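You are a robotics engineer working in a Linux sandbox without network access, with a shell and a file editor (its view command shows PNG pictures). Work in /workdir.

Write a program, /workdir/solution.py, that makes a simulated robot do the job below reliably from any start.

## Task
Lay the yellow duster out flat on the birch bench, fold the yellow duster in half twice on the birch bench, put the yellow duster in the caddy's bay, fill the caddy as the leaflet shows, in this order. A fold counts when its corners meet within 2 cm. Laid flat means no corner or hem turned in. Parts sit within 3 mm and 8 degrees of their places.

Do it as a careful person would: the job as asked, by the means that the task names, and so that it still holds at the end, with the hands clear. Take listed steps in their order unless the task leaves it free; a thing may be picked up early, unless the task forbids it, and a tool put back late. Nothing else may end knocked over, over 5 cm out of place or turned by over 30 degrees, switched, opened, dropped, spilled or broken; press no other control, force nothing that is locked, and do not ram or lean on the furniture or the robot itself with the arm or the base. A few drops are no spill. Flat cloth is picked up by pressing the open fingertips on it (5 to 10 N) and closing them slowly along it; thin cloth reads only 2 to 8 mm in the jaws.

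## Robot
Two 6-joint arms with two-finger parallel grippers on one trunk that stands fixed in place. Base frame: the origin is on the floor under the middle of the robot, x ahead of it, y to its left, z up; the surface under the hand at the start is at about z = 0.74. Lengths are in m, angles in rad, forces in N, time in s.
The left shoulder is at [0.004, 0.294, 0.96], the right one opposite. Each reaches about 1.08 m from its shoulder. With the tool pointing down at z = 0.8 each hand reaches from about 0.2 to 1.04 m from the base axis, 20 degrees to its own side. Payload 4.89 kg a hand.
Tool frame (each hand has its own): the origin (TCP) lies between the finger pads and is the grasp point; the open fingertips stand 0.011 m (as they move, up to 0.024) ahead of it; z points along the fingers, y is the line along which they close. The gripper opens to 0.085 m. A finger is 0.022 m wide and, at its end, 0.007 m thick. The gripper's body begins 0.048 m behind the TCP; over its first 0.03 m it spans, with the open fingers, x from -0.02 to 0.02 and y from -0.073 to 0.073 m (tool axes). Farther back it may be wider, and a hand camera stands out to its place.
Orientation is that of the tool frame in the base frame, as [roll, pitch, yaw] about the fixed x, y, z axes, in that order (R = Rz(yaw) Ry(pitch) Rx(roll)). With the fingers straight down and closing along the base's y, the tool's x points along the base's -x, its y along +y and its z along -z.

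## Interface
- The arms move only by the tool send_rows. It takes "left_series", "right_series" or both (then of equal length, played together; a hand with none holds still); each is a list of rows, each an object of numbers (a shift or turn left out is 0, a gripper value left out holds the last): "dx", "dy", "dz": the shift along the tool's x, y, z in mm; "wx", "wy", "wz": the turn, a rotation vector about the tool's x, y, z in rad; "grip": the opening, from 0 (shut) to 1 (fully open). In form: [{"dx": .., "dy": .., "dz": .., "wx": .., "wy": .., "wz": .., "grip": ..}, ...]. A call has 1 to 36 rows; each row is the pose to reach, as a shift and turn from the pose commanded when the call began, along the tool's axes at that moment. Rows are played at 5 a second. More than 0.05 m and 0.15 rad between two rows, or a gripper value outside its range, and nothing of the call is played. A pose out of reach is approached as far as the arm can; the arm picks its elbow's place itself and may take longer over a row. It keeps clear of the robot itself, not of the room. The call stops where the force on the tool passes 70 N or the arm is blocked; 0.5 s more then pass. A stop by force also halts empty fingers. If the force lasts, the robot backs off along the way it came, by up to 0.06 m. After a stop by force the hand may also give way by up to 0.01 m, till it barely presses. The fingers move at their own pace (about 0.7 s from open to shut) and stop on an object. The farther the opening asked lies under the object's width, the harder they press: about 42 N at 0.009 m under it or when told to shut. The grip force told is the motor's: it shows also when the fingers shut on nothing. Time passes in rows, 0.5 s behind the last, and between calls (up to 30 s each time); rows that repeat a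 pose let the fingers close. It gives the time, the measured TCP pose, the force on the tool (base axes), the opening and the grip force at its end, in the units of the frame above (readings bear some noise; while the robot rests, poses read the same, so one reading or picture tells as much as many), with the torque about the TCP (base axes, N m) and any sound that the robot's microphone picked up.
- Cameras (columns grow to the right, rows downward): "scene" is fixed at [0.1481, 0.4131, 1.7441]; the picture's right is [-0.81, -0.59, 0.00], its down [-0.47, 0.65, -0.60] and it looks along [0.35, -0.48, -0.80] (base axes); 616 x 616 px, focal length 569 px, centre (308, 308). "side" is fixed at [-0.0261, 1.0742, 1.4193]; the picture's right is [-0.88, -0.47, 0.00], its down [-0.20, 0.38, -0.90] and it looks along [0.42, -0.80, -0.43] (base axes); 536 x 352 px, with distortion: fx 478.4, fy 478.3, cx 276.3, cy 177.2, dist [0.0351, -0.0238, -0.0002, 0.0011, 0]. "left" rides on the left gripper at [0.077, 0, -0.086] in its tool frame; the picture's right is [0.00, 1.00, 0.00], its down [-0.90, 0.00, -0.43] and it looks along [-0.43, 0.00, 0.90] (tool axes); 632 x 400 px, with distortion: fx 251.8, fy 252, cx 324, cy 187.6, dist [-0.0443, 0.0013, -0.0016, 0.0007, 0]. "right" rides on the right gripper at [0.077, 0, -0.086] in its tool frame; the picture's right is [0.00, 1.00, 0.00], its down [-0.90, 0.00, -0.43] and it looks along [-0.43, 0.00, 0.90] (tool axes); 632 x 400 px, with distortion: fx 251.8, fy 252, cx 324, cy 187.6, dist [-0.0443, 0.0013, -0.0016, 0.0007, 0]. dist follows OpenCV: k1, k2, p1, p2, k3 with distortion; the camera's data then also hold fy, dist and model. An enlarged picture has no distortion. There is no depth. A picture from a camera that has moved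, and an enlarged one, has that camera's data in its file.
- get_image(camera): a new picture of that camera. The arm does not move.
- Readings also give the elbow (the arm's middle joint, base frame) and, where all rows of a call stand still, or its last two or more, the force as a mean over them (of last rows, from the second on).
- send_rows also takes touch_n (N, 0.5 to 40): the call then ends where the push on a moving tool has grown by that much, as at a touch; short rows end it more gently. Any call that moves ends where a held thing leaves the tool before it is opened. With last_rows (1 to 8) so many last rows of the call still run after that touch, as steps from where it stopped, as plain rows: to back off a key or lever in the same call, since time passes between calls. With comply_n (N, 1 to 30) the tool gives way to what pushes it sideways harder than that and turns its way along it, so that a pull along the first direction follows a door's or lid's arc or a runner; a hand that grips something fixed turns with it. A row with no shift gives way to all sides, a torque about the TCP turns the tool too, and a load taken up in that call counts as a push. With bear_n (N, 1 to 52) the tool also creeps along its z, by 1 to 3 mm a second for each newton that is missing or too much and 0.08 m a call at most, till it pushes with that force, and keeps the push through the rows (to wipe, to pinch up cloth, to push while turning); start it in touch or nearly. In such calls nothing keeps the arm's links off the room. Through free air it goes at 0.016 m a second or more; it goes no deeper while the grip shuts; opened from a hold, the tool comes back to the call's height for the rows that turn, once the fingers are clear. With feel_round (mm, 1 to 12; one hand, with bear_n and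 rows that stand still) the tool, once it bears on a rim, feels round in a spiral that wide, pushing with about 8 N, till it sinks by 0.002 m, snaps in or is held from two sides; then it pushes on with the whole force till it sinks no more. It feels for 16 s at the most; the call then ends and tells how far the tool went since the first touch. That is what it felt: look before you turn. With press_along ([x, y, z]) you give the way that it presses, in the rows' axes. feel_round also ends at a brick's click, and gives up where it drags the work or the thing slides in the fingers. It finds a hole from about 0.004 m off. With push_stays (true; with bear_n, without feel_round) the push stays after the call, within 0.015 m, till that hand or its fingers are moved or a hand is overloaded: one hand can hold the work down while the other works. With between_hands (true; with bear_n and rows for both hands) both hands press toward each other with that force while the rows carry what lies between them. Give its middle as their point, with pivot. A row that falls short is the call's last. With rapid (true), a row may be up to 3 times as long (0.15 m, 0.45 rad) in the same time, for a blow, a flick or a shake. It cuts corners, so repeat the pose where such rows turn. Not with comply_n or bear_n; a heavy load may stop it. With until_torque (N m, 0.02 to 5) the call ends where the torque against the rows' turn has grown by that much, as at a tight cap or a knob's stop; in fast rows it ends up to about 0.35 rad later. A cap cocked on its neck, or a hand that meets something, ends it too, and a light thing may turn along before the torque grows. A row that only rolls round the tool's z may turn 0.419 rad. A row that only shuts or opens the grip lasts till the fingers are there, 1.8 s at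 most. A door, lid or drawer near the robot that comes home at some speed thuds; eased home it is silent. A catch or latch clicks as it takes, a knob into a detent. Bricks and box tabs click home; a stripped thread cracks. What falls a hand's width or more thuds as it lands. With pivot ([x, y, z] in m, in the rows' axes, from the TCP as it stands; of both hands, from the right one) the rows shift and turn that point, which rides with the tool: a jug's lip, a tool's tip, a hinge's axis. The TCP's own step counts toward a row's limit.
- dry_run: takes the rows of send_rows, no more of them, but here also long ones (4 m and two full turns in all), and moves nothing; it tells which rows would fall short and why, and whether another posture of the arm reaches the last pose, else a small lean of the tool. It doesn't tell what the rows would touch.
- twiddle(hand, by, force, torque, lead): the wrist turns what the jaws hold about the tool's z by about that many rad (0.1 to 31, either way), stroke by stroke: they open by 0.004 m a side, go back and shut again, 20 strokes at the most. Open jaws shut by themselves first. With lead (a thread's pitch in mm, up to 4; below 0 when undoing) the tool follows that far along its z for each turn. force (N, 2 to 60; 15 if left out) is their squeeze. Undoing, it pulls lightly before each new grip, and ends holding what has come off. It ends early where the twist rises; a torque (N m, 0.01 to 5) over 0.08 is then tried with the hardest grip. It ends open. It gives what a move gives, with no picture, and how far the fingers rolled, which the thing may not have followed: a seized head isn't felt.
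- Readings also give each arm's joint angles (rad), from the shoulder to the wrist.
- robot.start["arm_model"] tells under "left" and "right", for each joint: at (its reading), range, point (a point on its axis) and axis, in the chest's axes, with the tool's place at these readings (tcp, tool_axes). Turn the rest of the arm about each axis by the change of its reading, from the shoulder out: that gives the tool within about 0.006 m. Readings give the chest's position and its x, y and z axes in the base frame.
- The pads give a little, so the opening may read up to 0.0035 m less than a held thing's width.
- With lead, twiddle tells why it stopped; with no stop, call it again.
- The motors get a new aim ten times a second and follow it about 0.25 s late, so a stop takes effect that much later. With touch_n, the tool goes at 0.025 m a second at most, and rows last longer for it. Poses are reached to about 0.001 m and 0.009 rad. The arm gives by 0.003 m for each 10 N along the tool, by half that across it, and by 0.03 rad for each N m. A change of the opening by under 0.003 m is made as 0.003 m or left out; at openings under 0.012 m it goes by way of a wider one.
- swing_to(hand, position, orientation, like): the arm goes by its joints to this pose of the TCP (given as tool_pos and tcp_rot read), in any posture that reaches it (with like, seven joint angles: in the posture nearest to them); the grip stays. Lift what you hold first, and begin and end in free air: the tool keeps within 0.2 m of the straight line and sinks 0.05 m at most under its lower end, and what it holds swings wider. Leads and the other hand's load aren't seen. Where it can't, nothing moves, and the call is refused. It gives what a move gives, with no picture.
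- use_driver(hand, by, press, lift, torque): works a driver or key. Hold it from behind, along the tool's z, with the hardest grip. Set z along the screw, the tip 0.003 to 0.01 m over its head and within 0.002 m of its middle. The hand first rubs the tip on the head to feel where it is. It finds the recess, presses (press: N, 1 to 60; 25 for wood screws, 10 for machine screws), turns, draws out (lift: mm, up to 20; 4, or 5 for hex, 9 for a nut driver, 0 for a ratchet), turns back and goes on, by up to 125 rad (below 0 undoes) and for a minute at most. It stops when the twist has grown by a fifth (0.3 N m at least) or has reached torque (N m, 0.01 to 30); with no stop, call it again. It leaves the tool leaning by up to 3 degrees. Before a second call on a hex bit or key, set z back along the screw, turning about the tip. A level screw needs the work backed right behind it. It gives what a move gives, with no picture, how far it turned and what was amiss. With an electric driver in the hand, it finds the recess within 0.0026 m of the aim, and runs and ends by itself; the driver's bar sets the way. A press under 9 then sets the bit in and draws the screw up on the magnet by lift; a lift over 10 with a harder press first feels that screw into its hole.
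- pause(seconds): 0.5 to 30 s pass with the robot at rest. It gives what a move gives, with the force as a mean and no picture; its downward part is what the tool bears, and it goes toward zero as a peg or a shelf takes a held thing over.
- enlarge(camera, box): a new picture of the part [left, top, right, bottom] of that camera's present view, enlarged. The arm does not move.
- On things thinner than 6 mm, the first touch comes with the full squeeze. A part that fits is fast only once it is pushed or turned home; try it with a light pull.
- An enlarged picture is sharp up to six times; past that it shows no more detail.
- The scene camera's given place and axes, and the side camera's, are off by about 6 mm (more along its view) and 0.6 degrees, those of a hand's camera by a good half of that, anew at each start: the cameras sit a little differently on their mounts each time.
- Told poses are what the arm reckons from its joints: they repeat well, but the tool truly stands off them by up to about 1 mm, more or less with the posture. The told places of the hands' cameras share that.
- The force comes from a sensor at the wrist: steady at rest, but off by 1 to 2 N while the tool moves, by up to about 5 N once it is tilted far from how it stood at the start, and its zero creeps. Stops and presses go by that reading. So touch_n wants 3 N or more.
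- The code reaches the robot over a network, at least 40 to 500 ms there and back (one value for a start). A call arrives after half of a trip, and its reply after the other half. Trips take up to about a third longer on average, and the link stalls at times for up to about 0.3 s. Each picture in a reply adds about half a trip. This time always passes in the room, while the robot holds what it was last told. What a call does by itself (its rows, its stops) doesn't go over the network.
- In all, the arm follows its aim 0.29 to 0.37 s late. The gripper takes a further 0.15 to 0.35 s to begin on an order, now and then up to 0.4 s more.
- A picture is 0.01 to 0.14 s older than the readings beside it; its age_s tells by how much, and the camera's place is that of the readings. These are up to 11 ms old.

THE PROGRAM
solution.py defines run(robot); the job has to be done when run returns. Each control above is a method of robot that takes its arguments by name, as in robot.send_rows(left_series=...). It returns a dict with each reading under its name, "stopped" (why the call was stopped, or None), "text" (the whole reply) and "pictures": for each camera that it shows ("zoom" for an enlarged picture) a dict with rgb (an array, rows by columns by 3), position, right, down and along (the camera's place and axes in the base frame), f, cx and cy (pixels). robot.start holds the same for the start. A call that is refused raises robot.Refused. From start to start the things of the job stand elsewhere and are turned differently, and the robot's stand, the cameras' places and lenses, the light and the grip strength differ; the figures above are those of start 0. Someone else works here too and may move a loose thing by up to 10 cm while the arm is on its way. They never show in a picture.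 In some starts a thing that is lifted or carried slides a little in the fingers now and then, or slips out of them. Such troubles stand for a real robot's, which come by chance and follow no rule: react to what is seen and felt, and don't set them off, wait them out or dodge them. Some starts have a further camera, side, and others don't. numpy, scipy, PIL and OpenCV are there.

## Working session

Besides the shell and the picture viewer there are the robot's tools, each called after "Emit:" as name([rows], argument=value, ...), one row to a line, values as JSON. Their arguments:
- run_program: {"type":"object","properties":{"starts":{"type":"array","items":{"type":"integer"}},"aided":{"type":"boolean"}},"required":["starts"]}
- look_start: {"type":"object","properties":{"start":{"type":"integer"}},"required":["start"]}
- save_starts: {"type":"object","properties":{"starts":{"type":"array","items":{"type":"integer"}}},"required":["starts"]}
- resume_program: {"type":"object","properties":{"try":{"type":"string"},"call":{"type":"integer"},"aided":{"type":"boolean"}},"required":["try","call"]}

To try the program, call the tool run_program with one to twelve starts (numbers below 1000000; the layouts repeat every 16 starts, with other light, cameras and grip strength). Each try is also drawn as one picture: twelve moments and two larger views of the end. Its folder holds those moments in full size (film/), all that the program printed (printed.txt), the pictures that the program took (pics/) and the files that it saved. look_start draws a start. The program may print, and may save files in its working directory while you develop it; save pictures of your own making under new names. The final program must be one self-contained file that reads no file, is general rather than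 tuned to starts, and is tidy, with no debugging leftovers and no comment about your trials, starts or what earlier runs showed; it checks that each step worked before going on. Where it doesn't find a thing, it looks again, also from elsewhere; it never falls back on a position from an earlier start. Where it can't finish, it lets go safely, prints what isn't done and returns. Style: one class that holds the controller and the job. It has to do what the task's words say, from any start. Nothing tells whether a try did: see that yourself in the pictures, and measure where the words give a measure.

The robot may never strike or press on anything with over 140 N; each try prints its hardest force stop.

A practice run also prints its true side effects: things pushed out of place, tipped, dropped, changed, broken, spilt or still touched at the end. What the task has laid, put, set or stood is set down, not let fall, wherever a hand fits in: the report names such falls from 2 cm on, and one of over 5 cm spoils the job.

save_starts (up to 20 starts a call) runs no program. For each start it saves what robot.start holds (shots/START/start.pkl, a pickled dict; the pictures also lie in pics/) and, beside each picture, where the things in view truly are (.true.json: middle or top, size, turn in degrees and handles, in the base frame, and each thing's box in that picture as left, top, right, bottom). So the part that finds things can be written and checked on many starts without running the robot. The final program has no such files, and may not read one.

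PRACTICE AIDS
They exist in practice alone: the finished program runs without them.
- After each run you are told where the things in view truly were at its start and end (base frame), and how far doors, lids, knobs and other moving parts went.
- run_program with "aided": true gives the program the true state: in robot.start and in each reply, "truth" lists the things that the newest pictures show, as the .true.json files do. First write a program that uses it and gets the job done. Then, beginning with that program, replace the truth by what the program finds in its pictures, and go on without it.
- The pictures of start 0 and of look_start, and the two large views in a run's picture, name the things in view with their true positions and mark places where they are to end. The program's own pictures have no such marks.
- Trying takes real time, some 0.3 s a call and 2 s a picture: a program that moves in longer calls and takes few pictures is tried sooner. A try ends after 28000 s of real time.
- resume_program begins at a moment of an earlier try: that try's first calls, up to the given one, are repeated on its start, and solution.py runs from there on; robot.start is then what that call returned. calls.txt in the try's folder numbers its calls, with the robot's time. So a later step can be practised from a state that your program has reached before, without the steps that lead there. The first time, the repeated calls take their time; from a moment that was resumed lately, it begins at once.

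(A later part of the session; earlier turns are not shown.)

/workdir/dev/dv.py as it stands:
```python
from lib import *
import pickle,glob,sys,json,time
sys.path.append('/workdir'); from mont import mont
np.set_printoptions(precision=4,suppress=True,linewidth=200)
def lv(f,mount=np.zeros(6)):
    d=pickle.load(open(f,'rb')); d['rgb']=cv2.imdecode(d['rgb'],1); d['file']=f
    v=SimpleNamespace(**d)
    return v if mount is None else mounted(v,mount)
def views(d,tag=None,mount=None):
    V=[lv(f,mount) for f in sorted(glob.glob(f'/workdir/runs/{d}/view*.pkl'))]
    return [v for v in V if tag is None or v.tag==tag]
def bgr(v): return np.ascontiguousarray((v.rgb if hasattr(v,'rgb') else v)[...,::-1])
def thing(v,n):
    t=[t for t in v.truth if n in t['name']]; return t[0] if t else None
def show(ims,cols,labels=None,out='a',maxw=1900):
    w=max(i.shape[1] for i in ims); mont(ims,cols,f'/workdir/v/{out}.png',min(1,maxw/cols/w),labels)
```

```bash
cd /workdir/dev; cat src/50_ctl.py src/55_room.py
```

```text
class CaddyJob:
    """Controls the two arms and does the job with them."""

    def __init__(self, robot):
        self.robot = robot
        self.reading = dict(robot.start)
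        chest = np.array(self.reading["chest axes"]).T
        self.shoulder = {hand: self.reading["chest position"] + chest @ robot.start["arm_model"][hand]["point"][0]
                         for hand in HANDS}
        self.aim = {hand: self.measured(hand) for hand in HANDS}
        self.aim_known = dict.fromkeys(HANDS, True)
        self.opening = dict.fromkeys(HANDS, OPEN)
        self.mount = {hand: np.zeros(6) for hand in HANDS}
        self.corner = None          # the bench's near right corner
        self.caddy = None           # x, y and yaw
        self.blocks = {}            # the faces of hulls round the things that stay where they are
        self.parts = []

    # ------------------------------------------------------------ moving

    def measured(self, hand):
        axes = Rotation.from_euler("xyz", self.reading[hand + "_tcp_rot"]).as_matrix()
        return self.unwound(hand, pose_from(self.reading[hand + "_tool_pos"], axes))

    def force(self, hand):
        return np.array(self.reading[hand + "_contact_force"])

    def width(self, hand):
        return self.reading[hand + "_grip_width"]

    def pan(self, hand, wrist):
        """The heading of the arm when its wrist is over this place."""
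        out = wrist[..., :2] - self.shoulder[hand][:2]
        return heading(out) + np.sign(self.shoulder[hand][1]) * np.arcsin(np.minimum(0.134 / length(out), 1))

    def unwound(self, hand, poses):
        """The same poses, with yaw counted from the middle of the wrist's range."""
        poses = np.array(poses, float)
        pan = self.pan(hand, poses[..., :3] - 0.242 * axes_of(poses)[..., 2])
        poses[..., 3] = pan + wrap(poses[..., 3] - pan)
        return poses

    def play(self, rows, grips=None, **options):
        """Send each hand through its poses, one a row; tells why the robot stopped early, if it did."""
        count = len(next(iter(rows.values())))
        for first in range(0, count, 36):
            series = {}
            for hand, poses in rows.items():
                poses = np.asarray(poses)[first:first + 36]
                axes = axes_of(self.aim[hand])
                steps = np.hstack([(poses[:, :3] - self.aim[hand][:3]) @ axes * 1000,
                                   Rotation.from_matrix(axes.T @ axes_of(poses)).as_rotvec()])
                series[hand + "_series"] = [dict(zip(("dx", "dy", "dz", "wx", "wy", "wz"), step))
                                            for step in steps.tolist()]
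                if grips is not None:
                    for row, opening in zip(series[hand + "_series"], grips[first:first + 36]):
                        row["grip"] = float(np.clip(opening / OPEN, 0, 1))
                        self.opening[hand] = opening
                self.aim[hand] = poses[-1].copy()
            reply = self.robot.send_rows(**series, **options)
            self.reading.update(reply)
            for hand in rows:
                cut_short = reply["stopped"] or "bear_n" in options or hand + " hand out of reach" in reply["text"]
                if cut_short or not self.aim_known[hand]:
                    self.aim[hand] = self.measured(hand)
                    self.aim_known[hand] = not cut_short and length(self.force(hand)) < 3
            if reply["stopped"]:
                return reply["stopped"]
        return None

    def rows_through(self, goals, speed, starts=None):
        """Rows that lead each hand through its waypoints, all in step, easing in and out."""
        ways = {hand: np.vstack([(starts or self.aim)[hand], poses]) for hand, poses in goals.items()}
        for points in ways.values():
            points[:, 3] = np.unwrap(points[:, 3])
        legs = [np.diff(points, axis=0) for points in ways.values()]
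        spans = np.max([np.maximum(length(leg[:, :3]) / speed, (np.abs(leg[:, 3]) + length(leg[:, 4:])) / 0.72)
                        for leg in legs], 0) + 1e-6
        knots = np.concatenate([[0], np.cumsum(spans)])
        count = int(np.ceil(knots[-1] * 5))
        pace = np.array([0.5] + [1.0] * (count - 1) + [0.5]) if count > 2 else np.ones(count)
        times = np.cumsum(pace) / pace.sum() * knots[-1]
        return {hand: np.stack([np.interp(times, knots, column) for column in points.T], 1)
                for hand, points in ways.items()}

    def move(self, goals, speed=0.24, grip=None, **options):
        rows = self.rows_through(goals, speed)
        count = len(next(iter(rows.values())))
        return self.play(rows, None if grip is None else [grip] * count, **options)

    def set_grip(self, hands, openings, **options):
        """Work the fingers through these openings while the hands stand still."""
        return self.play({hand: [self.aim[hand]] * len(openings) for hand in hands}, openings, **options)

    # ------------------------------------------------------------ looking

    def look(self, hand, at=None):
        """A picture from a hand's camera; given points, an enlarged one that just shows them."""
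        if at is None:
            picture = self.robot.get_image(camera=hand)["pictures"][hand]
        else:
            whole = self.camera_of(hand)
            pixels = project(whole, at)
            size = np.array(whole.rgb.shape[1::-1])
            low, high = pixels.min(0), pixels.max(0)
            half = size / 2 * np.clip(np.max((high - low) / size), 1 / 6, 1)
            middle = np.clip((low + high) / 2, half, size - half)
            box = np.round([*(middle - half), *(middle + half)]).astype(int).tolist()
            picture = self.robot.enlarge(camera=hand, box=box)["pictures"]["zoom"]
        view = view_from(picture)
        view.hand, view.pose, view.opening = hand, self.measured(hand), self.width(hand)
        return mounted(view, self.mount[hand])

    def camera_of(self, hand, pose=None):
        """The hand's camera as it would stand at a pose."""
        view, start = view_from(self.robot.start["pictures"][hand]), self.robot.start
        first = Rotation.from_euler("xyz", start[hand + "_tcp_rot"]).as_matrix()
        pose = self.aim[hand] if pose is None else pose
        change = axes_of(pose) @ first.T
        view.told_eye = pose[:3] + change @ (view.told_eye - start[hand + "_tool_pos"])
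        view.told_axes = view.told_axes @ change.T
        return mounted(view, self.mount[hand])

    @staticmethod
    def viewpoint(target, distance, yaw, slant=(0.0, 0.0)):
        """The pose that has the target in the clear part of the picture, seen along a slant from above."""
        axes = axes_of(pose_of(target, yaw, slant))
        axes = axes @ Rotation.from_rotvec([0, 0.2, 0]).as_matrix()
        sight = axes_of(pose_of(target, yaw, slant))[:, 2]
        return pose_from(target - distance * sight - axes @ [0.077, 0, -0.086], axes)

    # ------------------------------------------------------------ keeping clear

    def balls(self, hand, poses, opening):
        """Centres and radii of balls that cover a hand and its arm at each pose, and the reserve of reach."""
        poses, own = np.atleast_2d(poses), hand_balls(opening)
        centres, radii, within = arm_balls(self.shoulder[hand], poses)
        placed = poses[:, None, :3] + own[:, :3] @ axes_of(poses).transpose(0, 2, 1)
        return np.concatenate([placed, centres], 1), np.concatenate([own[:, 3], radii]), within

    def room_gap(self, points, but=()):
        """How far points are from the walls, the shelf and the things on the bench, but for the named ones."""
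        x, y, z = np.moveaxis(points - at_height(self.corner, BENCH), -1, 0)
        gaps = [y, BENCH_SIZE[0] - x, np.maximum(SHELF[0] - x, SHELF[1] - z)]
        gaps += [hull_gap(points, faces) for faces in self.blocks.values()]
        if "caddy" not in but:
            gaps.append(box_gap(points, at_height(self.caddy, BENCH), self.caddy[2], [*CADDY_HALF, CADDY_TOP - BENCH]))
        return np.min(gaps, 0)

    def clearance(self, hand, poses, opening, but=()):
        """For each pose, the least gap between the room and the hand or arm; below zero where out of reach."""
        centres, radii, within = self.balls(hand, poses, opening)
        gaps = self.room_gap(centres, but)
        gaps = np.where(radii > 0.01, np.minimum(gaps, centres[..., 2] - BENCH), gaps) - radii
        return np.where(within > 0, gaps.min(1), within - 0.1)

    def apart(self, left, right, opening, crosswise=False):
        """The gap between the two arms at pairs of poses, or at every left pose with every right one."""
        (a, a_radii, _), (b, b_radii, _) = self.balls("left", left, opening), self.balls("right", right, opening)
        keep = (a_radii > 0.007) | (np.arange(len(a_radii)) % 7 == 0)
        a, b, both = a[:, keep], b[:, keep], a_radii[keep, None] + b_radii[keep]

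        def gaps(one, other):
            squares = np.sum(one ** 2, -1)[..., None] + np.sum(other ** 2, -1)[..., None, :]
            return (np.sqrt(np.abs(squares - 2 * one @ np.swapaxes(other, -1, -2))) - both).min((-1, -2))

        return np.array([gaps(one, b) for one in a]) if crosswise else gaps(a, b)

    def leeway(self, rows, opening, but=()):
        """The least gap to the room and between the arms along rows; a hand without rows stands still."""
        left, right = (rows.get(hand, self.aim[hand]) for hand in HANDS)
        return min(self.apart(left, right, opening).min(),
                   *(self.clearance(hand, poses, opening, but).min() for hand, poses in rows.items()))

    def travel(self, goals, grip=None, margin=0.012):
        """Bring hands to their goals through free air, by a detour where the straight way isn't clear."""
        opening = max(self.opening[hand] for hand in goals) if grip is None else grip
        ends = [{hand: self.aim[hand] for hand in goals}, goals]
        margin = min(margin, *(self.leeway(end, opening) - 0.002 for end in ends))

        def detour(hand, height, aside):
            first, last = self.unwound(hand, [self.aim[hand], goals[hand]])
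            middle = (first + last) / 2
            middle[1] += aside * np.sign(self.shoulder[hand][1])
            middle[0] -= aside / 2
            stops = np.array([first, middle, last])
            stops[:, 2] = np.maximum(stops[:, 2], height)
            return [*stops, goals[hand]]

        for height, aside in ((0, 0), (0.92, 0), (0.92, 0.08), (1.03, 0), (1.03, 0.1), (1.03, 0.2), (1.12, 0.1)):
            rows = self.rows_through({hand: detour(hand, height, aside) for hand in goals}, 0.24)
            if self.leeway(rows, opening) >= max(margin, -0.002):
                count = len(next(iter(rows.values())))
                stopped = self.play(rows, None if grip is None else [grip] * count)
                if stopped:
                    raise RuntimeError("the arm was stopped on its way: " + stopped)
                return
        raise RuntimeError("there is no clear way for the arm")

    def parked(self, hand):
        return pose_of((0.38, 0.28 * np.sign(self.shoulder[hand][1]), 1.04))

    def face(self, hand, target, distance, yaw, slant=(0.0, 0.0), others=None):
        """Bring a hand's camera before a target, as nearly from this side as there is room."""
        shifts = plan_grid((-0.6, -0.6), (0.61, 0.61), 0.1).reshape(-1, 2)
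        for shift in shifts[np.argsort(length(shifts))]:
            goals = {hand: self.viewpoint(target, distance, yaw, slant + shift), **(others or {})}
            if self.leeway(goals, OPEN) > 0.025:
                return self.travel(goals, OPEN)
        raise RuntimeError("the camera can't be brought into place")
```

```bash
cd /workdir/dev; cat src/60_cloth.py src/90_run.py; cat e6.py
```

```text
    # ------------------------------------------------------------ the duster

    def see_duster(self, near):
        """Look at the duster from above and from four sides, and trace it."""
        self.face("left", at_height(near, BENCH), 0.44, 0, others={"right": self.parked("right")})
        grid = plan_grid(near - 0.3, near + 0.3, 0.002)
        cells = grid[largest_patch(ndimage.binary_closing(duster_cover(self.look("left"), grid) > 0.4, iterations=2))]
        low, high = cells.min(0) - 0.015, cells.max(0) + 0.015
        frame = [(x, y, z) for x in (low[0], high[0]) for y in (low[1], high[1]) for z in (BENCH, BENCH + 0.02)]
        views = []
        for slant in 0.27 * way(np.radians([0, 90, 180, 270])):
            self.face("left", at_height((low + high) / 2, BENCH), 0.43, 0, slant)
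            views.append(self.look("left", frame))
        return trace_duster(views, plan_grid(low - 0.01, high + 0.01, 0.001))

    def free_lane(self):
        """The middle and the heading of the freest stretch of bench that both hands can lay the duster along."""
        spots = plan_grid(self.corner + (0.16, 0.8), self.corner + (0.28, 1.1), 0.01).reshape(-1, 2)
        cells = plan_grid((-0.16, -0.14), (0.161, 0.141), 0.02).reshape(-1, 2)
        lanes = []
        for yaw in np.arange(-0.45, 0.46, 0.15):
            places = spots[:, None] + turned(cells, yaw)
            gaps = np.minimum(self.room_gap(at_height(places, BENCH)), places[..., 0] - self.corner[0] + 0.01).min(1)
            merits = np.minimum(gaps, 0.045) - 0.1 * length(spots - self.shoulder["right"][:2]) - 0.02 * abs(yaw)
            lanes.append((merits.max(), spots[np.argmax(merits)], yaw))
        return max(lanes, key=lambda lane: lane[0])[1:]

    @staticmethod
    def hands_at(plan, stations):
        """The poses of a plan's hands at stations.

        A station is the place between their fingertips, the heading and length of their line, and their lean backward.
        """
        return {hand: np.array([tip_pose((*((x, y) + side * gap / 2 * way(line)), z), line + plan.twists[hand],
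                                         -side * plan.splays[hand] * way(line) - tilt * way(plan.drag), 0)
                                for x, y, z, line, gap, tilt in stations])
                for hand, side in zip(HANDS, (1, -1)) if hand in plan.pinches}

    @staticmethod
    def laying(plan, gap):
        """Stations that lay hanging cloth down by drawing it along."""
        return [(*(plan.end[:2] - back * way(plan.drag)), plan.end[2] + up, plan.line, gap, tilt * plan.tilt)
                for back, up, tilt in ((plan.run, plan.hang + 0.01, 0), (0.04, 0.025, 1), (0, 0, 1))]

    def pinch_choices(self, hand, holds, opening):
        """Places, poses and costs of the ways in which a hand can pinch at one of these holds (place, yaw, cost)."""
        choices = [(place, yaw + turn, cost + abs(lean), lean) for place, yaw, cost in holds
                   for turn in (0, np.pi) for lean in (0, -0.25, 0.25, -0.45, 0.45, -0.6, 0.6)]
        poses = self.unwound(hand, [tip_pose(place + UP * (0.004 + 0.011 * abs(np.sin(lean))), yaw, lean * way(yaw), opening)
                                    for place, yaw, _, lean in choices])
        clear = np.minimum(self.clearance(hand, poses, opening), self.clearance(hand, raised(poses, 0.06), opening)) > 0.004
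        return (np.array([choice[0] for choice in choices])[clear], poses[clear],
                np.array([choice[2] for choice in choices])[clear])

    def plan_carry(self, holds, ends, hang, run, opening, tilt=0.0, but=()):
        """How two hands best pinch cloth, lift it and lay it down, or None.

        holds: for each of the two pinches, its choices (place, yaw, cost).
        ends: choices (place between the hands, heading of the drag, heading from the first pinch to the second).
        hang, run: how far the cloth hangs down, and how far it is drawn along.
        """
        plans = []
        for order in ((0, 1), (1, 0)):
            places, poses, costs = zip(*(self.pinch_choices(hand, holds[number], opening) for hand, number in zip(HANDS, order)))
            if not all(map(len, poses)):
                continue
            between = self.apart(*poses, opening, crosswise=True)
            for end, drag, line in ends:
                line = line + np.pi * order[1]
                turn = wrap(line - heading(places[0][0] - places[1][0]))
                if abs(turn) > 2.1 or np.sin(line) < -0.3:
                    continue
                left, right = (np.where(np.abs(poses[k][:, 3] + turn - self.pan(hand, end)) < 2.8, costs[k], np.inf)
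                               for k, hand in enumerate(HANDS))
                total = left[:, None] + right + 0.2 * abs(turn) + np.where(between > 0.014, -8 * np.minimum(between, 0.04), np.inf)
                for i, j in zip(*np.unravel_index(np.argsort(total, axis=None)[:10], total.shape)):
                    span = places[0][i] - places[1][j]
                    plans.append(SimpleNamespace(
                        pinches={"left": poses[0][i], "right": poses[1][j]}, middle=(places[0][i] + places[1][j]) / 2,
                        first=heading(span), line=heading(span) + wrap(line - heading(span)), gap=length(span) - (0.004 if tilt else 0.025),
                        end=end, drag=drag, hang=hang, run=run, opening=opening, tilt=tilt, but=but, cost=total[i, j]))
        return next((plan for plan in sorted(plans, key=lambda plan: plan.cost) if plan.cost < np.inf and self.plan_way(plan)), None)

    def plan_way(self, plan):
        """Complete a plan with the hands' way from the pinches to where they lay the cloth; tells whether one is clear."""
        lay = self.laying(plan, plan.gap)
        lifted = np.array([*plan.middle[:2], BENCH + 0.6 * plan.hang, plan.first, plan.gap, 0])
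        over = np.linspace(lifted, lay[0], 2 + int(abs(plan.line - plan.first) / 0.35))
        plan.twists = {hand: pose[3] - plan.first for hand, pose in plan.pinches.items()}
        for splays in sorted(itertools.product((0, 0.25, 0.5), (0, 0.25, 0.45, 0.6)), key=sum):
            plan.splays = dict(zip(HANDS, splays))
            if self.leeway(self.hands_at(plan, lay), 0.02, plan.but) < 0.012:
                continue
            ways = {hand: np.vstack([raised(plan.pinches[hand], 0.02), poses])
                    for hand, poses in self.hands_at(plan, [*over, *lay[1:]]).items()}
            rows = self.rows_through(ways, 0.24, {hand: poses[0] for hand, poses in ways.items()})
            if self.leeway(rows, 0.012, plan.but) > 0.01:
                plan.lift = {hand: poses[:-2] for hand, poses in ways.items()}
                return True
        return False

    def pinch(self, poses, opening):
        """Press the open fingertips on the cloth and close them along it; tells whether all hands hold some."""
        self.travel({hand: raised(pose, 0.06) for hand, pose in poses.items()}, opening)
        self.move(poses, 0.1)
        self.set_grip(poses, [opening] * 3 + [*np.linspace(opening, 0, 9)] + [0, 0], bear_n=7)
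        self.log('pinched', [self.width(hand) for hand in poses])
        return all(self.width(hand) > 0.0006 for hand in poses)

    def let_go(self, hands, opening=0.03):
        self.set_grip(hands, [opening] * 3)
        self.move({hand: raised(self.aim[hand], 0.07) for hand in hands}, 0.12)

    def tips(self, hand):
        return self.aim[hand][:3] + tip_reach(self.opening[hand]) * axes_of(self.aim[hand])[:, 2]

    def carry(self, plan):
        """Pinch the cloth, lift it, draw it taut between the hands and lay it down; tells whether it stayed in hand."""
        hands = list(plan.pinches)
        if not self.pinch(plan.pinches, plan.opening):
            self.let_go(hands)
            return False
        held = not self.move(plan.lift, 0.16)
        if held and len(hands) == 2:
            gaps = np.arange(plan.gap, 1.3 * DUSTER, 0.02)
            gaps = [gap for gap in gaps if self.leeway(self.hands_at(plan, self.laying(plan, gap)), 0.02, plan.but) > 0.005]
            self.move(self.hands_at(plan, self.laying(plan, max(gaps))[:1]), 0.012, touch_n=3)
            self.log('stretch', plan.gap, length(self.tips("left") - self.tips("right")), self.force('left'), self.force('right'))
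            plan.gap = max(length(self.tips("left") - self.tips("right")) - 0.006, plan.gap)
            self.move(self.hands_at(plan, self.laying(plan, plan.gap)[:1]), 0.05)
        self.film('hang')
        if held:
            held = not self.move(self.hands_at(plan, self.laying(plan, plan.gap)[1:]), 0.14)
        self.film('laid')
        if not held:
            drop = min(self.tips(hand)[2] for hand in hands) - CADDY_TOP - 0.01
            self.move({hand: raised(self.aim[hand], -max(drop, 0)) for hand in hands}, 0.14)
        if plan.tilt:
            self.set_grip(hands, [0.014] * 3)
            self.move({hand: self.aim[hand] - np.r_[0.05 * axes_of(self.aim[hand])[:, 2], 0, 0, 0] for hand in hands}, 0.06)
        else:
            self.let_go(hands)
        return held

    @staticmethod
    def holds_at(place, inward, corner, opening):
        """Ways to pinch the cloth at a corner, or at a point of its hem."""
        if corner:
            return [(at_height(place + 0.022 * way(inward), BENCH), inward + turn, 2 * abs(turn))
                    for turn in (0, -0.3, 0.3, -0.7, 0.7)]
        return [(at_height(place + (0.012 + opening / 2 * abs(np.sin(turn))) * way(inward), BENCH), inward + turn, 0.3 * abs(turn))
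                for turn in (0, -0.5, 0.5, -1.0, 1.0, 1.57)]

    def spread_once(self, duster):
        """Take the duster by the ends of its best hem and lay it down anew."""
        middle, yaw = self.free_lane()
        ends = [(at_height(middle + 0.135 * way(drag), BENCH + 0.006), drag, drag + np.pi / 2) for drag in (yaw, yaw + np.pi)]
        for score, hem in find_hems(duster)[:12]:
            hang = np.hypot(DUSTER - 0.015, max(DUSTER - length(hem[1][0] - hem[0][0]), 0))
            plan = self.plan_carry([self.holds_at(*end, 0.04) for end in hem], ends, hang, 0.295, 0.04)
            self.log('hem', round(score, 3), hem, plan and (plan.cost, plan.splays, plan.drag))
            if plan:
                self.note(hem=hem, pinches=plan.pinches)
                return self.carry(plan)
        return self.draw_out(duster, ends)

    def draw_out(self, duster, ends):
        """With one hand, take the duster by the sharpest point of its outline that is free and lay it down anew."""
        angles, inward = corner_angles(duster.outline)
        for i in np.argsort(angles + 30 * duster.thickness)[::3]:
            places, poses, costs = self.pinch_choices("left", self.holds_at(duster.outline[i], inward[i], True, 0.04), 0.04)
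            for k in np.argsort(costs)[:4]:
                end, drag, _ = min(ends, key=lambda end: np.cos(end[1] - inward[i]))
                plan = SimpleNamespace(pinches={"left": poses[k]}, middle=places[k], first=0, line=wrap(drag + np.pi - inward[i]),
                                       gap=0, end=end, drag=drag, hang=0.34, run=0.295, opening=0.04, tilt=0, but=())
                if self.plan_way(plan):
                    self.note(pinches=plan.pinches)
                    return self.carry(plan)
        raise RuntimeError("the duster lies where no hand can take it")

    def fold(self, corners, sides):
        """Halve the cloth: pinch it along the line between the middles of two opposite sides, lift it and lay it down."""
        middle, yaw = self.free_lane()
        plans = []
        for side in sides:
            a, b, c, d = np.roll(corners, -side, 0)
            first, second, hang = (a + b) / 2, (c + d) / 2, (length(b - a) + length(d - c)) / 4
            holds = [[(at_height(place + 0.016 * unit(other - place), BENCH), heading(other - place), 0)]
                     for place, other in ((first, second), (second, first))]
            ends = [(at_height(middle + 0.04 * way(drag), BENCH + 0.012), drag, drag + turn)
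                    for drag in (yaw, yaw + np.pi) for turn in (-np.pi / 2, np.pi / 2)]
            plans.append(self.plan_carry(holds, ends, hang, hang + 0.025, 0.05, 0.6))
        plan = min(filter(None, plans), key=lambda plan: plan.cost)
        self.log('fold', plan.pinches, plan.splays, plan.drag)
        self.note(pinches=plan.pinches)
        return self.carry(plan)


def run(robot):
    CaddyJob(robot).run()
def run(robot):
    j=Dev(robot,'008_start10'); h='left'; j.filming=True
    def C(): return np.array(j.robot.thing('duster')['own_corners'])
    def snap(tag):
        j.tag=tag; P=j.tips(h); j.look(h,P+np.array([[a,b,0] for a in(-.05,.05) for b in(-.05,.05)]))
    j.look(h); j.cl()
    for k,ins,w,turn,deep in ((3,.026,.04,0,.0005),(3,.026,.04,0,.003),(3,.032,.04,0.785,.001),(3,.034,.055,0,.001)):
        c=C(); u=heading(c.mean(0)-c[k]); yaw=u+turn
        P=c[k,:2]+ins*way(u) if not turn else c[k,:2]+0.014*way(yaw)+0.028*way(yaw-np.pi/2)
        p=tip_pose(at_height(P,BENCH-deep),yaw,(0,0),w)
        j.travel({h:raised(p,0.04)},w); j.move({h:[raised(p,0.006)]},0.1); j.move({h:[p]},0.02)
        F=[j.force(h)[2]]
        for a in np.linspace(w,0,5)[1:]:
            j.set_grip([h],[a+w/8,a]); F.append((float(j.force(h)[2]),j.width(h)))
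        j.log('V',k,ins,w,turn,deep,'-> w',j.width(h),'F',F); snap('p'); ok=j.width(h)>0.001
        j.set_grip([h],[0]+[*np.linspace(0.012,w+0.006,6)]+[w+0.006]*2)
        j.move({h:raised(j.aim[h],0.04)},0.1); snap('r'); j.cl()
        if ok: break
    spot=j.free_lane()[0]
    j.tag='fo0'; d=j.see_duster(spot); j.cl(); c=four_corners(d.outline); j.log('corners',c.tolist())
    j.log('ok',j.fold(c,(0,1)))
    j.tag='fo1'; d=j.see_duster(spot); j.cl(); c=four_corners(d.outline)
    j.log('ok',j.fold(c,[int(length(c[1]-c[0])<length(c[2]-c[1]))]))
    j.tag='fo2'; d=j.see_duster(spot); j.cl()
```

```bash
cd /workdir/dev; cat src/30_caddy.py src/35_duster.py devlib.py build.sh lg.sh; ./lg.sh 010 'V|duster|fold|pinched|stretch|ok|!' 10 | cut -c1-400
```

```text
# ---------------------------------------------------------------- the caddy

# The caddy's frame: origin in its middle, y from the sockets toward the bay.
CADDY_TOP = 0.7692
CADDY_HALF = (0.100, 0.165)
BAY_MIDDLE = (0.0, 0.0675)
BAY_FLOOR = 0.747
DOT_RADIUS = 0.0054
# The coloured dot before each socket, and how its tones differ from the wood's.
DOTS = {"pine": ((-0.0755, -0.0765), (-0.02, -0.06, 0.55)),
        "cherry": ((-0.03774, -0.0765), (-0.15, 0.36, 0.10)),
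        "mahogany": ((0.0, -0.0765), (-0.38, 0.62, -0.38)),
        "walnut": ((0.03774, -0.0765), (-0.45, 0.05, -0.20)),
        "ebony": ((0.0755, -0.0765), (-0.80, -0.26, -0.38)),
        "clear": ((-0.0477, -0.15), (0.42, -0.22, -0.35)),
        "dark": ((0.0, -0.15), (-0.28, -0.55, -0.15)),
        "gilt": ((0.0477, -0.15), (-0.15, 0.04, -0.90))}
DOT_PLACES = np.array([place for place, _ in DOTS.values()])
DOT_TONES = np.array([tone for _, tone in DOTS.values()])


def on_caddy(caddy, local, z=CADDY_TOP):
    return at_height(caddy[:2] + turned(local, caddy[2]), z)


def likeness(contrast, expected):
    """From 0 to 1: how well a difference of tones matches the expected one."""
    along = contrast @ expected / length(expected)
    return np.clip(along / (0.5 * length(expected)), 0, 1) * (along / (length(contrast) + 1e-6)) ** 4


def search_caddy(view, low, high):
    """The caddy's rough pose inside a rectangle of the bench, by the pattern of its dots, and their number."""
    step = 0.002
    grid = plan_grid(low, high, step)
    top = tones(sample(view.rgb, project(view, at_height(grid, CADDY_TOP))))
    ring = np.abs(length(plan_grid((-5, -5), (6, 6), 1)) - 4.2) < 0.6
    around = np.stack([ndimage.median_filter(top[..., k], footprint=ring) for k in range(3)], -1)
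    contrast = cv2.GaussianBlur(top, (0, 0), 0.8) - around
    maps = [cv2.copyMakeBorder(cv2.GaussianBlur(cv2.dilate(likeness(contrast, tone), np.ones((2, 2))), (0, 0), 0.7),
                               40, 40, 40, 40, cv2.BORDER_CONSTANT) for tone in DOT_TONES]
    middle = DOT_PLACES.mean(0)
    best = (-1.0, None)
    for yaw in np.radians(np.arange(0, 360, 2)):
        shifts = np.round(turned(DOT_PLACES - middle, yaw) / step).astype(int) + 40
        total = sum(m[i:i + len(grid), j:j + grid.shape[1]] for m, (i, j) in zip(maps, shifts))
        cell = np.unravel_index(np.argmax(total), total.shape)
        if total[cell] > best[0]:
            best = (total[cell], np.array([*(grid[cell] - step / 2 - turned(middle, yaw)), yaw]))
    return best[1], best[0]


def sight_dots(view, caddy):
    """The numbers and the pixel places of those dots that the view shows whole, near where they are expected."""
    rays = way(np.linspace(0, 2 * np.pi, 32, endpoint=False))
    radii = np.arange(0.0015, 0.0095, 0.0002)
    shifts = plan_grid((-0.005, -0.005), (0.0051, 0.0051), 0.001).reshape(-1, 2)
    found = []
    for number, (middle, expected) in enumerate(zip(on_caddy(caddy, DOT_PLACES)[:, :2], DOT_TONES)):
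        def tones_at(places):
            return tones(sample(view.rgb, project(view, at_height(places, CADDY_TOP))))

        def rim_likeness(places):
            inside, outside = (tones_at(places[..., None, :] + rays * r) for r in (0.0038, 0.007))
            return likeness(inside - outside, expected).mean(-1)

        middle = middle + shifts[np.argmax(rim_likeness(middle + shifts))]
        for _ in range(3):
            profile = tones_at(middle + rays[:, None] * radii[:, None]) @ expected
            fall = np.maximum(-ndimage.gaussian_filter1d(profile, 2, axis=1, order=1, mode="nearest"), 0)
            fall = (fall * np.exp(-((radii - DOT_RADIUS) / 0.003) ** 2)) ** 4 + 1e-20
            rim = fall @ radii / fall.sum(1)
            design, weights = np.column_stack([rays, np.ones(32)]), np.ones(32)
            for _ in range(4):
                fit = np.linalg.lstsq(design * weights[:, None], rim * weights, rcond=None)[0]
                weights = 1 / np.hypot(1, (rim - design @ fit) / 0.0002)
            middle = middle + fit[:2]
        round_enough = np.mean(np.abs(rim - design @ fit) < 0.0006) > 0.75 and abs(fit[2] - DOT_RADIUS) < 0.0008
        if round_enough and rim_likeness(middle) > 0.5:
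            found.append((number, project(view, at_height(middle, CADDY_TOP))))
    return [number for number, _ in found], np.array([pixel for _, pixel in found]).reshape(-1, 2)


def fit_caddy(sightings, caddy, mount=None):
    """Fit the caddy's pose to sightings (view, dot numbers, pixels); given a mount, the camera's error too.

    Returns the pose, the mount and the typical miss in m.
    """
    def misses(values):
        result = []
        for view, numbers, pixels in sightings:
            view = view if mount is None else mounted(view, values[3:])
            dots = on_caddy(values[:3], DOT_PLACES[numbers])
            depth = (dots - view.eye) @ view.axes[2]
            result.append(((project(view, dots) - pixels) * depth[:, None] / view.focal[0]).ravel())
        return np.concatenate(result)

    def costs(values):
        prior = [] if mount is None else values[3:] / np.repeat([0.004, 0.007], 3)
        return np.concatenate([misses(values) / 0.0003, prior])

    first = caddy if mount is None else np.concatenate([caddy, mount])
    values = optimize.least_squares(costs, first, loss="soft_l1", x_scale=0.001).x
    return values[:3], values[3:], np.sqrt(np.mean(misses(values) ** 2))


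# ---------------------------------------------------------------- the duster

DUSTER = 0.27                      # its side
STRIDE = 0.002                     # between the points of its outline


def largest_patch(mask):
    labels, count = ndimage.label(mask)
    return ndimage.binary_fill_holes(labels == 1 + np.argmax(np.bincount(labels.ravel())[1:])) if count else mask


def duster_cover(view, grid):
    """From 0 to 1: how surely the duster covers each cell of a map of the bench in a view."""
    rgb = sample(view.rgb, project(view, at_height(grid, BENCH + 0.001)))
    tone = tones(cv2.GaussianBlur(rgb.astype(np.float32), (0, 0), 0.8))
    yellow = tone[..., 2] - tone[..., 1]
    wood = np.percentile(yellow[(rgb.max(-1) > 50) & (tone[..., 1] > 0.1)], 20)
    return np.clip((yellow - wood - 0.1) / 0.4, 0, 1) * (tone[..., 1] > 0) * (rgb.max(-1) > 12)


def trace_duster(views, grid):
    """The duster's outline (anticlockwise), its thickness just inside each point of that, and its map of heights."""
    step = grid[1, 0, 0] - grid[0, 0, 0]
    cover = np.mean([duster_cover(view, grid) for view in views], 0)
    mask = largest_patch(ndimage.binary_opening(cover > 0.5))
    heights, agreement = height_map(views, grid, BENCH + np.concatenate([np.arange(-2, 12), np.arange(12, 56, 1.5)]) / 1000)
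    heights = np.where(agreement > 0.15, heights - BENCH, 0.02)
    contours = cv2.findContours(np.uint8(mask), cv2.RETR_EXTERNAL, cv2.CHAIN_APPROX_NONE)[0]
    cells = ndimage.gaussian_filter1d(max(contours, key=len)[:, 0, ::-1] * 1.0, 1.5, axis=0, mode="wrap")
    if np.sum(across(cells) * np.roll(cells, -1, 0)) < 0:
        cells = cells[::-1]
    run = np.concatenate([[0], np.cumsum(length(np.diff(cells, axis=0)))])
    cells = np.stack([np.interp(np.arange(0, run[-1], STRIDE / step), run, column) for column in cells.T], 1)
    inward = way(corner_angles(cells, 0.012)[1])
    thickness = np.median([ndimage.map_coordinates(heights, (cells + inward * depth / step).T, order=0)
                           for depth in (0.005, 0.008, 0.011)], 0)
    return SimpleNamespace(outline=grid[0, 0] + cells * step, thickness=thickness, cells=grid[mask], heights=heights[mask],
                           H=heights, A=agreement, cover=cover)


def corner_angles(outline, span=0.022):
    """The inner angle at each point of an outline, and the heading that halves it."""
    count = round(span / STRIDE)
    ahead, behind = (heading(np.roll(outline, shift, 0) - outline) for shift in (-count, count))
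    angles = (behind - ahead) % (2 * np.pi)
    return angles, ahead + angles / 2


def find_hems(duster):
    """Stretches of the outline to take the duster by, the most promising first.

    Each is a pair of (place, inward heading, whether it is a corner); the cloth lies to the left of it.
    """
    outline, count = duster.outline, len(duster.outline)
    thin = np.clip((0.007 - duster.thickness) / 0.004, 0, 1)
    angles, inward = corner_angles(outline)
    corners = np.flatnonzero((angles == ndimage.minimum_filter1d(angles, 15, mode="wrap")) & (angles < 2.1))
    sure = np.exp(-(np.maximum(angles - 1.6, 0) / 0.35) ** 2) * (0.5 + 0.5 * ndimage.uniform_filter1d(thin, 21, mode="wrap"))
    ends = sorted({*corners, *(i for i in range(0, count, 6) if angles[i] > 2.3)})
    hems = []
    for first, last in itertools.permutations(ends, 2):
        between = np.arange(first, first + (last - first) % count + 1) % count
        run = len(between) * STRIDE
        if length(outline[last] - outline[first]) < 0.085 or run > 1.08 * DUSTER or not {first, last} & {*corners}:
            continue
        kink = np.abs(angles[between[10:-10]] - np.pi).max()
        chance = (0.35 + 0.65 * np.clip(thin[between].mean() / 0.45, 0, 1)) / (1 + (kink / 0.6) ** 4)
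        worth = run + sum(0.1 * sure[i] if i in corners else 0.04 * (thin[i] - 1) for i in (first, last))
        hems.append((chance * worth, [(outline[i], inward[i], i in corners) for i in (first, last)]))
    chosen = []
    for score, hem in sorted(hems, key=lambda hem: -hem[0]):
        if all(max(length(a[0] - b[0]) for a, b in zip(hem, other)) > 0.025 for _, other in chosen):
            chosen.append((score, hem))
    return chosen


def four_corners(outline):
    """The corners (anticlockwise) of a four-sided outline."""
    slant = np.radians(cv2.minAreaRect(np.float32(outline))[2]) + np.pi / 4
    return outline[np.argmax(outline @ way(slant + np.arange(4) * np.pi / 2).T, 0)]


import pickle, time
np.set_printoptions(precision=4,suppress=True,linewidth=200)
class Spy:
    "wraps the robot: logs calls, keeps the truth"
    def __init__(s,robot):
        s._r=robot; s.start=robot.start; s.Refused=robot.Refused; s.truth=robot.start.get('truth'); s.n=0; s.f=open('log.txt','a',buffering=1); s.t=0
    def __getattr__(s,k):
        f=getattr(s._r,k)
        def g(**kw):
            r=f(**kw); s.n+=1; s.t=r.get('time_s',s.t)
            if r.get('truth'): s.truth=r['truth']
            odd=[l[:170] for l in r['text'].split('\n') if not l.startswith(('left_','right_','chest','time_s','left joints','right joints','taken','stops so far')) and ' times; it has' not in l]
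            if odd: s.log('   !',k,odd)
            return r
        return g
    def log(s,*a): print(f'[{s.n} {s.t:.0f}]',*a,file=s.f)
    def thing(s,n):
        t=[t for t in (s.truth or []) if n in t['name']]
        return t[0] if t else None
class Dev(CaddyJob):
    def __init__(s,robot,origin=None):
        spy=Spy(robot); now=dict(robot.start)
        if origin:
            spy.start=pickle.load(open('/workdir/shots/%s/start.pkl'%origin.split('start')[1],'rb'))
        super().__init__(spy); s.k=0; s.log=s.robot.log; s.tag=''
        if origin:
            s.reading.update(now); s.aim={h:s.measured(h) for h in HANDS}; s.opening={h:s.width(h) for h in HANDS}
            import glob
            V=[pickle.load(open(f,'rb')) for f in sorted(glob.glob('/workdir/runs/%s/view*.pkl'%origin))]
            for v in V: s.mount[v['hand']]=v['mount']
            keep=spy.truth; spy.truth=[v for v in V if v['tag']=='survey'][0]['truth']
            if spy.truth: s.true_room()
            spy.truth=keep
    def look(s,hand,at=None):
        v=super().look(hand,at); s.k+=1
        d={k:x for k,x in vars(v).items() if isinstance(x,(np.ndarray,tuple,str,float)) and (k=='rgb' or np.size(x)<100)}
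        d['rgb']=cv2.imencode('.png',v.rgb)[1]; d['truth']=s.robot.truth; d['call']=s.robot.n; d['tag']=s.tag; d['mount']=s.mount[hand]
        pickle.dump(d,open('view%03d.pkl'%s.k,'wb')); return v
    def cl(s,tag=''):
        t=s.robot.thing('duster')
        if t: s.log(tag,'duster',t['own_corners'],t['lies_open'],t['top_z'])
    def st(s,h,tag=''): s.log(tag,h,s.measured(h),'err',(s.measured(h)-s.aim[h])[:3]*1000,'F',s.force(h),'w',s.width(h))
    def note(s,**k):
        pickle.dump(k,open('note%03d.pkl'%s.k,'wb'))
    def film(s,tag):
        if getattr(s,'filming',False):
            for c in ('side','scene'):
                if c in s.robot.start['pictures']:
                    cv2.imwrite('film%03d_%s.jpg'%(s.robot.n,tag),s.robot.get_image(camera=c)['pictures'][c]['rgb'][...,::-1]); break
    def true_room(s):
        T=s.robot.thing; b=np.array(T('bench')['top'][:2]); s.corner=b-np.array(BENCH_SIZE)/2
        c=T('finishing caddy'); bay=np.array(T('bay')['top']); s.caddy=np.array([*c['centre'][:2],heading(bay-c['centre'])-np.pi/2])
        P=b+(-0.032,0.525)+np.array([[-0.093,0.0],[-0.05,-0.06],[0.06,-0.09],[0.1,0],[0.06,0.1],[-0.05,0.1]])
        s.blocks={'shirt':spatial.ConvexHull(np.vstack([at_height(P,BENCH-0.05),at_height(P,BENCH+0.05),at_height(P.mean(0),BENCH+0.08)])).equations}
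        l=T('leaflet')
        if l:
            y=np.radians(l['yaw'])+np.pi/2; c=np.array(l['centre'][:2])
            s.blocks['leaflet']=spatial.ConvexHull([at_height(c+turned((x,w),y),z) for w in(-.21,.21) for x,z in((-.097,BENCH-.05),(-.097,BENCH+.005),(.097,BENCH-.05),(.097,1.005),(.07,1.005))]).equations
    def calibrate(s,hand):
        H=on_caddy(s.caddy,(0,-0.11)); sq=np.array([[a,e,0] for a in(-1,1) for e in(-1,1)]); S=[]; sg=1 if hand=='left' else -1
        tag=s.tag; s.tag='cal'
        for yaw,sl in ((0,(0,0)),(1.5,(0.2,-0.2*sg)),(-1.5,(0.2,-0.2*sg))):
            s.travel({hand:s.viewpoint(H,0.27,yaw-0.4*sg,sl)}); v=s.look(hand,H+sq*0.11)
            c,_=search_caddy(v,H[:2]-0.13,H[:2]+0.13); S.append((v,*sight_dots(v,c)))
        s.caddy,s.mount[hand],miss=fit_caddy(S,c,s.mount[hand]); s.log('cal',hand,s.caddy,s.mount[hand],miss,[len(x[1]) for x in S]); s.tag=tag
#!/bin/bash
# usage: build.sh [experiment.py]
cd /workdir/dev
if [ -n "$1" ]; then cat $(ls src/[0-8]*.py) devlib.py "$@" > ../solution.py; else cat src/*.py > ../solution.py; fi
cat $(ls src/[0-8]*.py) > lib.py
python3 -m py_compile ../solution.py && echo built $(wc -l < ../solution.py) lines $(date +%T)
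#!/bin/bash
# lg.sh run pattern starts...
r=$1; p=$2; shift; shift
for k in "$@"; do echo "== $k"; grep -E "$p" ../runs/${r}_start$k/log.txt | sed 's/array//g;s/np.float64//g;s/np.True_/T/g;s/np.False_/F/g;s/  */ /g' | sed -E 's/([0-9]\.[0-9]{4})[0-9]+/\1/g' | cut -c1-${W:-170}; done
== 10
[1 0] duster [[0.353, 0.17, 0.748], [0.617, 0.171, 0.744], [0.614, 0.435, 0.743], [0.357, 0.443, 0.742]] 0.91 0.761
[8 215] V 3 0.026 0.04 0 0.0005 -> w 0.0 F [(1.9), (1.8, 0.0288), (0.8, 0.0182), (7.0, 0.0096), (44.7, 0.0)]
[12 220] duster [[0.347, 0.174, 0.748], [0.617, 0.172, 0.744], [0.614, 0.439, 0.742], [0.352, 0.446, 0.742]] 0.94 0.757
[17 228] ! send_rows ['stopped in row 1 (left hand): the force on the tool passed its limit at 70 N (the readings are from after the stop); the commanded pose is now the 
[19 232] V 3 0.026 0.04 0 0.003 -> w 0.0 F [(9.0), (-0.1, 0.0285), (-0.2, 0.0154), (25.9, 0.0083), (-0.7, 0.0)]
[23 238] duster [[0.34, 0.179, 0.747], [0.613, 0.176, 0.744], [0.612, 0.449, 0.741], [0.348, 0.451, 0.742]] 0.98 0.752
[27 246] ! send_rows ['stopped in row 2 (left hand): the force on the tool passed its limit at 70 N (the readings are from after the stop); the commanded pose is now the 
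[30 253] V 3 0.032 0.04 0.785 0.001 -> w 0.0 F [(3.3), (1.6, 0.0272), (17.0, 0.0182), (-1.3, 0.0083), (17.3, 0.0)]
[34 259] duster [[0.339, 0.18, 0.747], [0.611, 0.177, 0.744], [0.612, 0.45, 0.741], [0.342, 0.455, 0.741]] 0.98 0.751
[40 270] ! send_rows ['stopped in row 2 (left hand): the force on the tool passed its limit at 70 N (the readings are from after the stop); the commanded pose is now the 
[41 273] V 3 0.034 0.055 0 0.001 -> w 0.0083 F [(8.0), (2.1, 0.0397), (27.1, 0.0291), (1.6, 0.0112), (2.1, 0.0083)]
[45 280] duster [[0.332, 0.181, 0.748], [0.604, 0.193, 0.744], [0.587, 0.467, 0.741], [0.335, 0.441, 0.761]] 0.95 0.762
[55 291] duster [[0.332, 0.181, 0.748], [0.604, 0.193, 0.744], [0.587, 0.467, 0.741], [0.335, 0.441, 0.761]] 0.95 0.762
[55 291] fold {'left': ([ 0.459 , 0.4391, 0.7651, -1.5361, 0. , -0. ]), 'right': ([ 0.4671, 0.2064, 0.7651, 1.6055, -0. , 0. ])} {'left': 0, 'right': 0} -1.1102e-16
[58 304] pinched [0.0019, 0.0019]
[60 308] ! send_rows ["stopped in row 4 (right hand): the force on the tool changed by as much as was asked; the commanded pose now lies on the row's line, as far along a
[60 308] stretch 0.2288 0.2373 [-0.3 -2.9 0.5] [-0.5 1.9 -0.2]
[66 316] ok True
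[76 328] duster [[0.394, 0.162, 0.75], [0.393, 0.177, 0.741], [0.397, 0.449, 0.741], [0.367, 0.435, 0.745]] 0.52 0.757
[76 328] fold {'left': ([0.3922, 0.3018, 0.7672, 0.108 , 0.2485, 0.0269]), 'right': ([ 0.4964, 0.3131, 0.7651, 3.2495, -0. , -0. ])} {'left': 0, 'right': 0.25} -1.1102e-1
[79 352] pinched [0.0026, 0.0029]
[81 358] ! send_rows ["stopped in row 4 (left hand): the force on the tool changed by as much as was asked; the commanded pose now lies on the row's line, as far along as
[81 358] stretch 0.0955 0.1006 [-0.2 -1.8 0.9] [-0.1 1.6 -0.4]
[87 366] ok True
[97 380] duster [[0.365, 0.372, 0.747], [0.376, 0.368, 0.741], [0.382, 0.354, 0.741], [0.419, 0.39, 0.742]] 0.27 0.77
```

```bash
cd /workdir/dev; ls ../runs/010_start10 ../runs/010_start10/*/ | head -80; cat vc.py; python3 vc.py 3 010_start10
```

```text
../runs/010_start10:
calls.txt
film
film.png
film061_hang.jpg
film063_laid.jpg
film082_hang.jpg
film084_laid.jpg
log.txt
note014.pkl
note019.pkl
pics
printed.txt
solution.py
view001.pkl
view002.pkl
view003.pkl
view004.pkl
view005.pkl
view006.pkl
view007.pkl
view008.pkl
view009.pkl
view010.pkl
view011.pkl
view012.pkl
view013.pkl
view014.pkl
view015.pkl
view016.pkl
view017.pkl
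view018.pkl
view019.pkl
view020.pkl
view021.pkl
view022.pkl
view023.pkl
view024.pkl

../runs/010_start10/film/:
00_203s.png
01_215s.png
02_228s.png
03_241s.png
04_257s.png
05_273s.png
06_289s.png
07_306s.png
08_324s.png
09_351s.png
10_370s.png
11_380s.png

../runs/010_start10/pics/:
123_zoom.json
123_zoom.png
124_left.json
124_left.png
133_zoom.json
133_zoom.png
136_zoom.json
136_zoom.png
145_zoom.json
145_zoom.png
148_zoom.json
148_zoom.png
157_zoom.json
157_zoom.png
161_zoom.json
161_zoom.png
170_zoom.json
170_zoom.png
173_zoom.json
173_zoom.png
175_left.json
175_left.png
177_zoom.json
177_zoom.png
179_zoom.json
179_zoom.png
from dv import *
import os
def states(d):
    V=views(d); out=[]
    for v in V: v.__dict__.update(vars(mounted(v,v.mount)))
    for tag in sorted({v.tag for v in V if v.tag[:2] in('it','fo')},key=lambda t:[v.tag for v in V].index(t)):
        W=[v for v in V if v.tag==tag]; f=W[-1].file.replace('view','note')
        out.append((tag,W,pickle.load(open(f,'rb')) if os.path.exists(f) else None))
    return out
def draw(W,note,half=0.19,hems=False):
    t=thing(W[0],'duster'); c=np.array(t['centre'][:2]); g=plan_grid(c-half,c+half,0.001)
    v=W[0]; im=bgr(sample(v.rgb,project(v,at_height(g,0.742))))[::-1,::-1].copy()
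    P=lambda p:tuple(np.round((c+half-np.array(p[:2]))*1000-1).astype(int)[::-1])
    try:
        D=trace_duster(W[1:],g); o,s=D.outline,D.thickness; im=bgr(sample(W[1].rgb,project(W[1],at_height(g,0.742))))[::-1,::-1].copy() if 0 else im
        for p,e in zip(o,s): cv2.circle(im,P(p),1,(0,255,0) if e<0.0025 else (255,255,0) if e<0.0045 else (255,0,0) if e<0.0085 else (0,0,255),-1)
        if hems: note=dict(hem=find_hems(D)[0][1],pinches={})
    except Exception as e: print(e)
    for k,p in enumerate(t['own_corners']):
        cv2.circle(im,P(p),5,(255,255,255) if p[2]<0.744 else (255,0,255),1); cv2.putText(im,str(k),tuple(np.array(P(p))+6),0,0.45,(255,255,255),1)
    if note:
        if 'hem' in note: cv2.line(im,P(note['hem'][0][0]),P(note['hem'][1][0]),(0,0,0),1)
        for h,p in note['pinches'].items():
            q=p[:3]+0.022*axes_of(p)[:,2]; y=axes_of(p)[:,1]*0.02; cv2.line(im,P(q-y),P(q+y),(0,0,0),3); cv2.putText(im,h[0],P(q),0,0.5,(0,255,255),1)
    return im,t['lies_open']
if __name__=='__main__':
    ims=[];lab=[]
    for d in sys.argv[2:]:
        last=None
        for tag,W,note in states(d):
            t=thing(W[0],'duster')
            if not t or t['own_corners']==last: continue
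            last=t['own_corners']
            im,o=draw(W,note); ims.append(im); lab.append(f'{d} {tag} {o}')
    show(ims,int(sys.argv[1]),lab)
```

View /workdir/v/a.png

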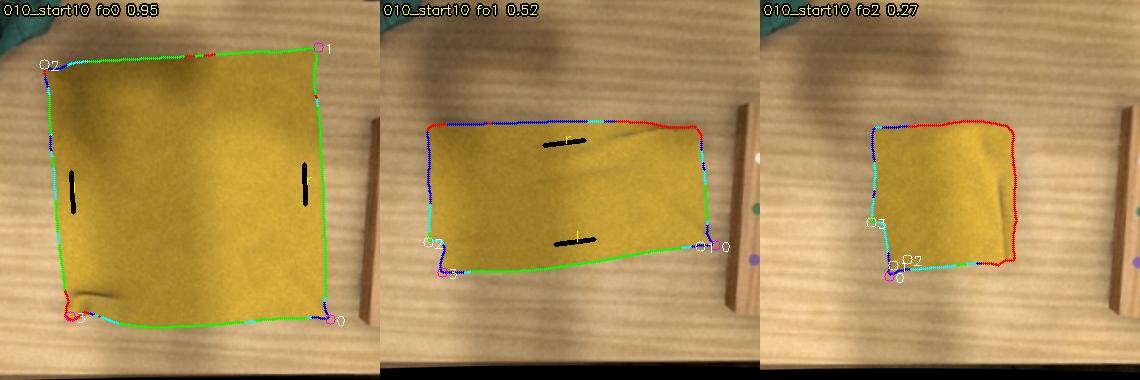

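```bash
cd /workdir/dev; cat dv.py; cat ../mont.py; W=600 ./lg.sh 010 '!' 10
```

```text
from lib import *
import pickle,glob,sys,json,time
sys.path.append('/workdir'); from mont import mont
np.set_printoptions(precision=4,suppress=True,linewidth=200)
def lv(f,mount=np.zeros(6)):
    d=pickle.load(open(f,'rb')); d['rgb']=cv2.imdecode(d['rgb'],1); d['file']=f
    v=SimpleNamespace(**d)
    return v if mount is None else mounted(v,mount)
def views(d,tag=None,mount=None):
    V=[lv(f,mount) for f in sorted(glob.glob(f'/workdir/runs/{d}/view*.pkl'))]
    return [v for v in V if tag is None or v.tag==tag]
def bgr(v): return np.ascontiguousarray((v.rgb if hasattr(v,'rgb') else v)[...,::-1])
def thing(v,n):
    t=[t for t in v.truth if n in t['name']]; return t[0] if t else None
def show(ims,cols,labels=None,out='a',maxw=1900):
    w=max(i.shape[1] for i in ims); mont(ims,cols,f'/workdir/v/{out}.png',min(1,maxw/cols/w),labels)
import sys,cv2,numpy as np
def mont(files,cols,out,scale=1.0,labels=None):
    ims=[cv2.imread(f) if isinstance(f,str) else f for f in files]
    ims=[cv2.resize(i,None,fx=scale,fy=scale,interpolation=cv2.INTER_AREA if scale<1 else cv2.INTER_CUBIC) for i in ims]
    h=max(i.shape[0] for i in ims);w=max(i.shape[1] for i in ims)
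    rows=(len(ims)+cols-1)//cols
    M=np.zeros((rows*h,cols*w,3),np.uint8)
    for k,i in enumerate(ims):
        r,c=divmod(k,cols);M[r*h:r*h+i.shape[0],c*w:c*w+i.shape[1]]=i
        l=labels[k] if labels else (files[k][-28:] if isinstance(files[k],str) else str(k))
        cv2.putText(M,l,(c*w+3,r*h+14),0,0.45,(0,0,0),3);cv2.putText(M,l,(c*w+3,r*h+14),0,0.45,(0,255,255),1)
    cv2.imwrite(out,M)
if __name__=='__main__':
    mont(sys.argv[4:],int(sys.argv[2]),sys.argv[1],float(sys.argv[3]))
== 10
[17 228] ! send_rows ['stopped in row 1 (left hand): the force on the tool passed its limit at 70 N (the readings are from after the stop); the commanded pose is now the measured one']
[27 246] ! send_rows ['stopped in row 2 (left hand): the force on the tool passed its limit at 70 N (the readings are from after the stop); the commanded pose is now the measured one']
[40 270] ! send_rows ['stopped in row 2 (left hand): the force on the tool passed its limit at 70 N (the readings are from after the stop); the commanded pose is now the measured one']
[60 308] ! send_rows ["stopped in row 4 (right hand): the force on the tool changed by as much as was asked; the commanded pose now lies on the row's line, as far along as the tool got"]
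[81 358] ! send_rows ["stopped in row 4 (left hand): the force on the tool changed by as much as was asked; the commanded pose now lies on the row's line, as far along as the tool got"]
```

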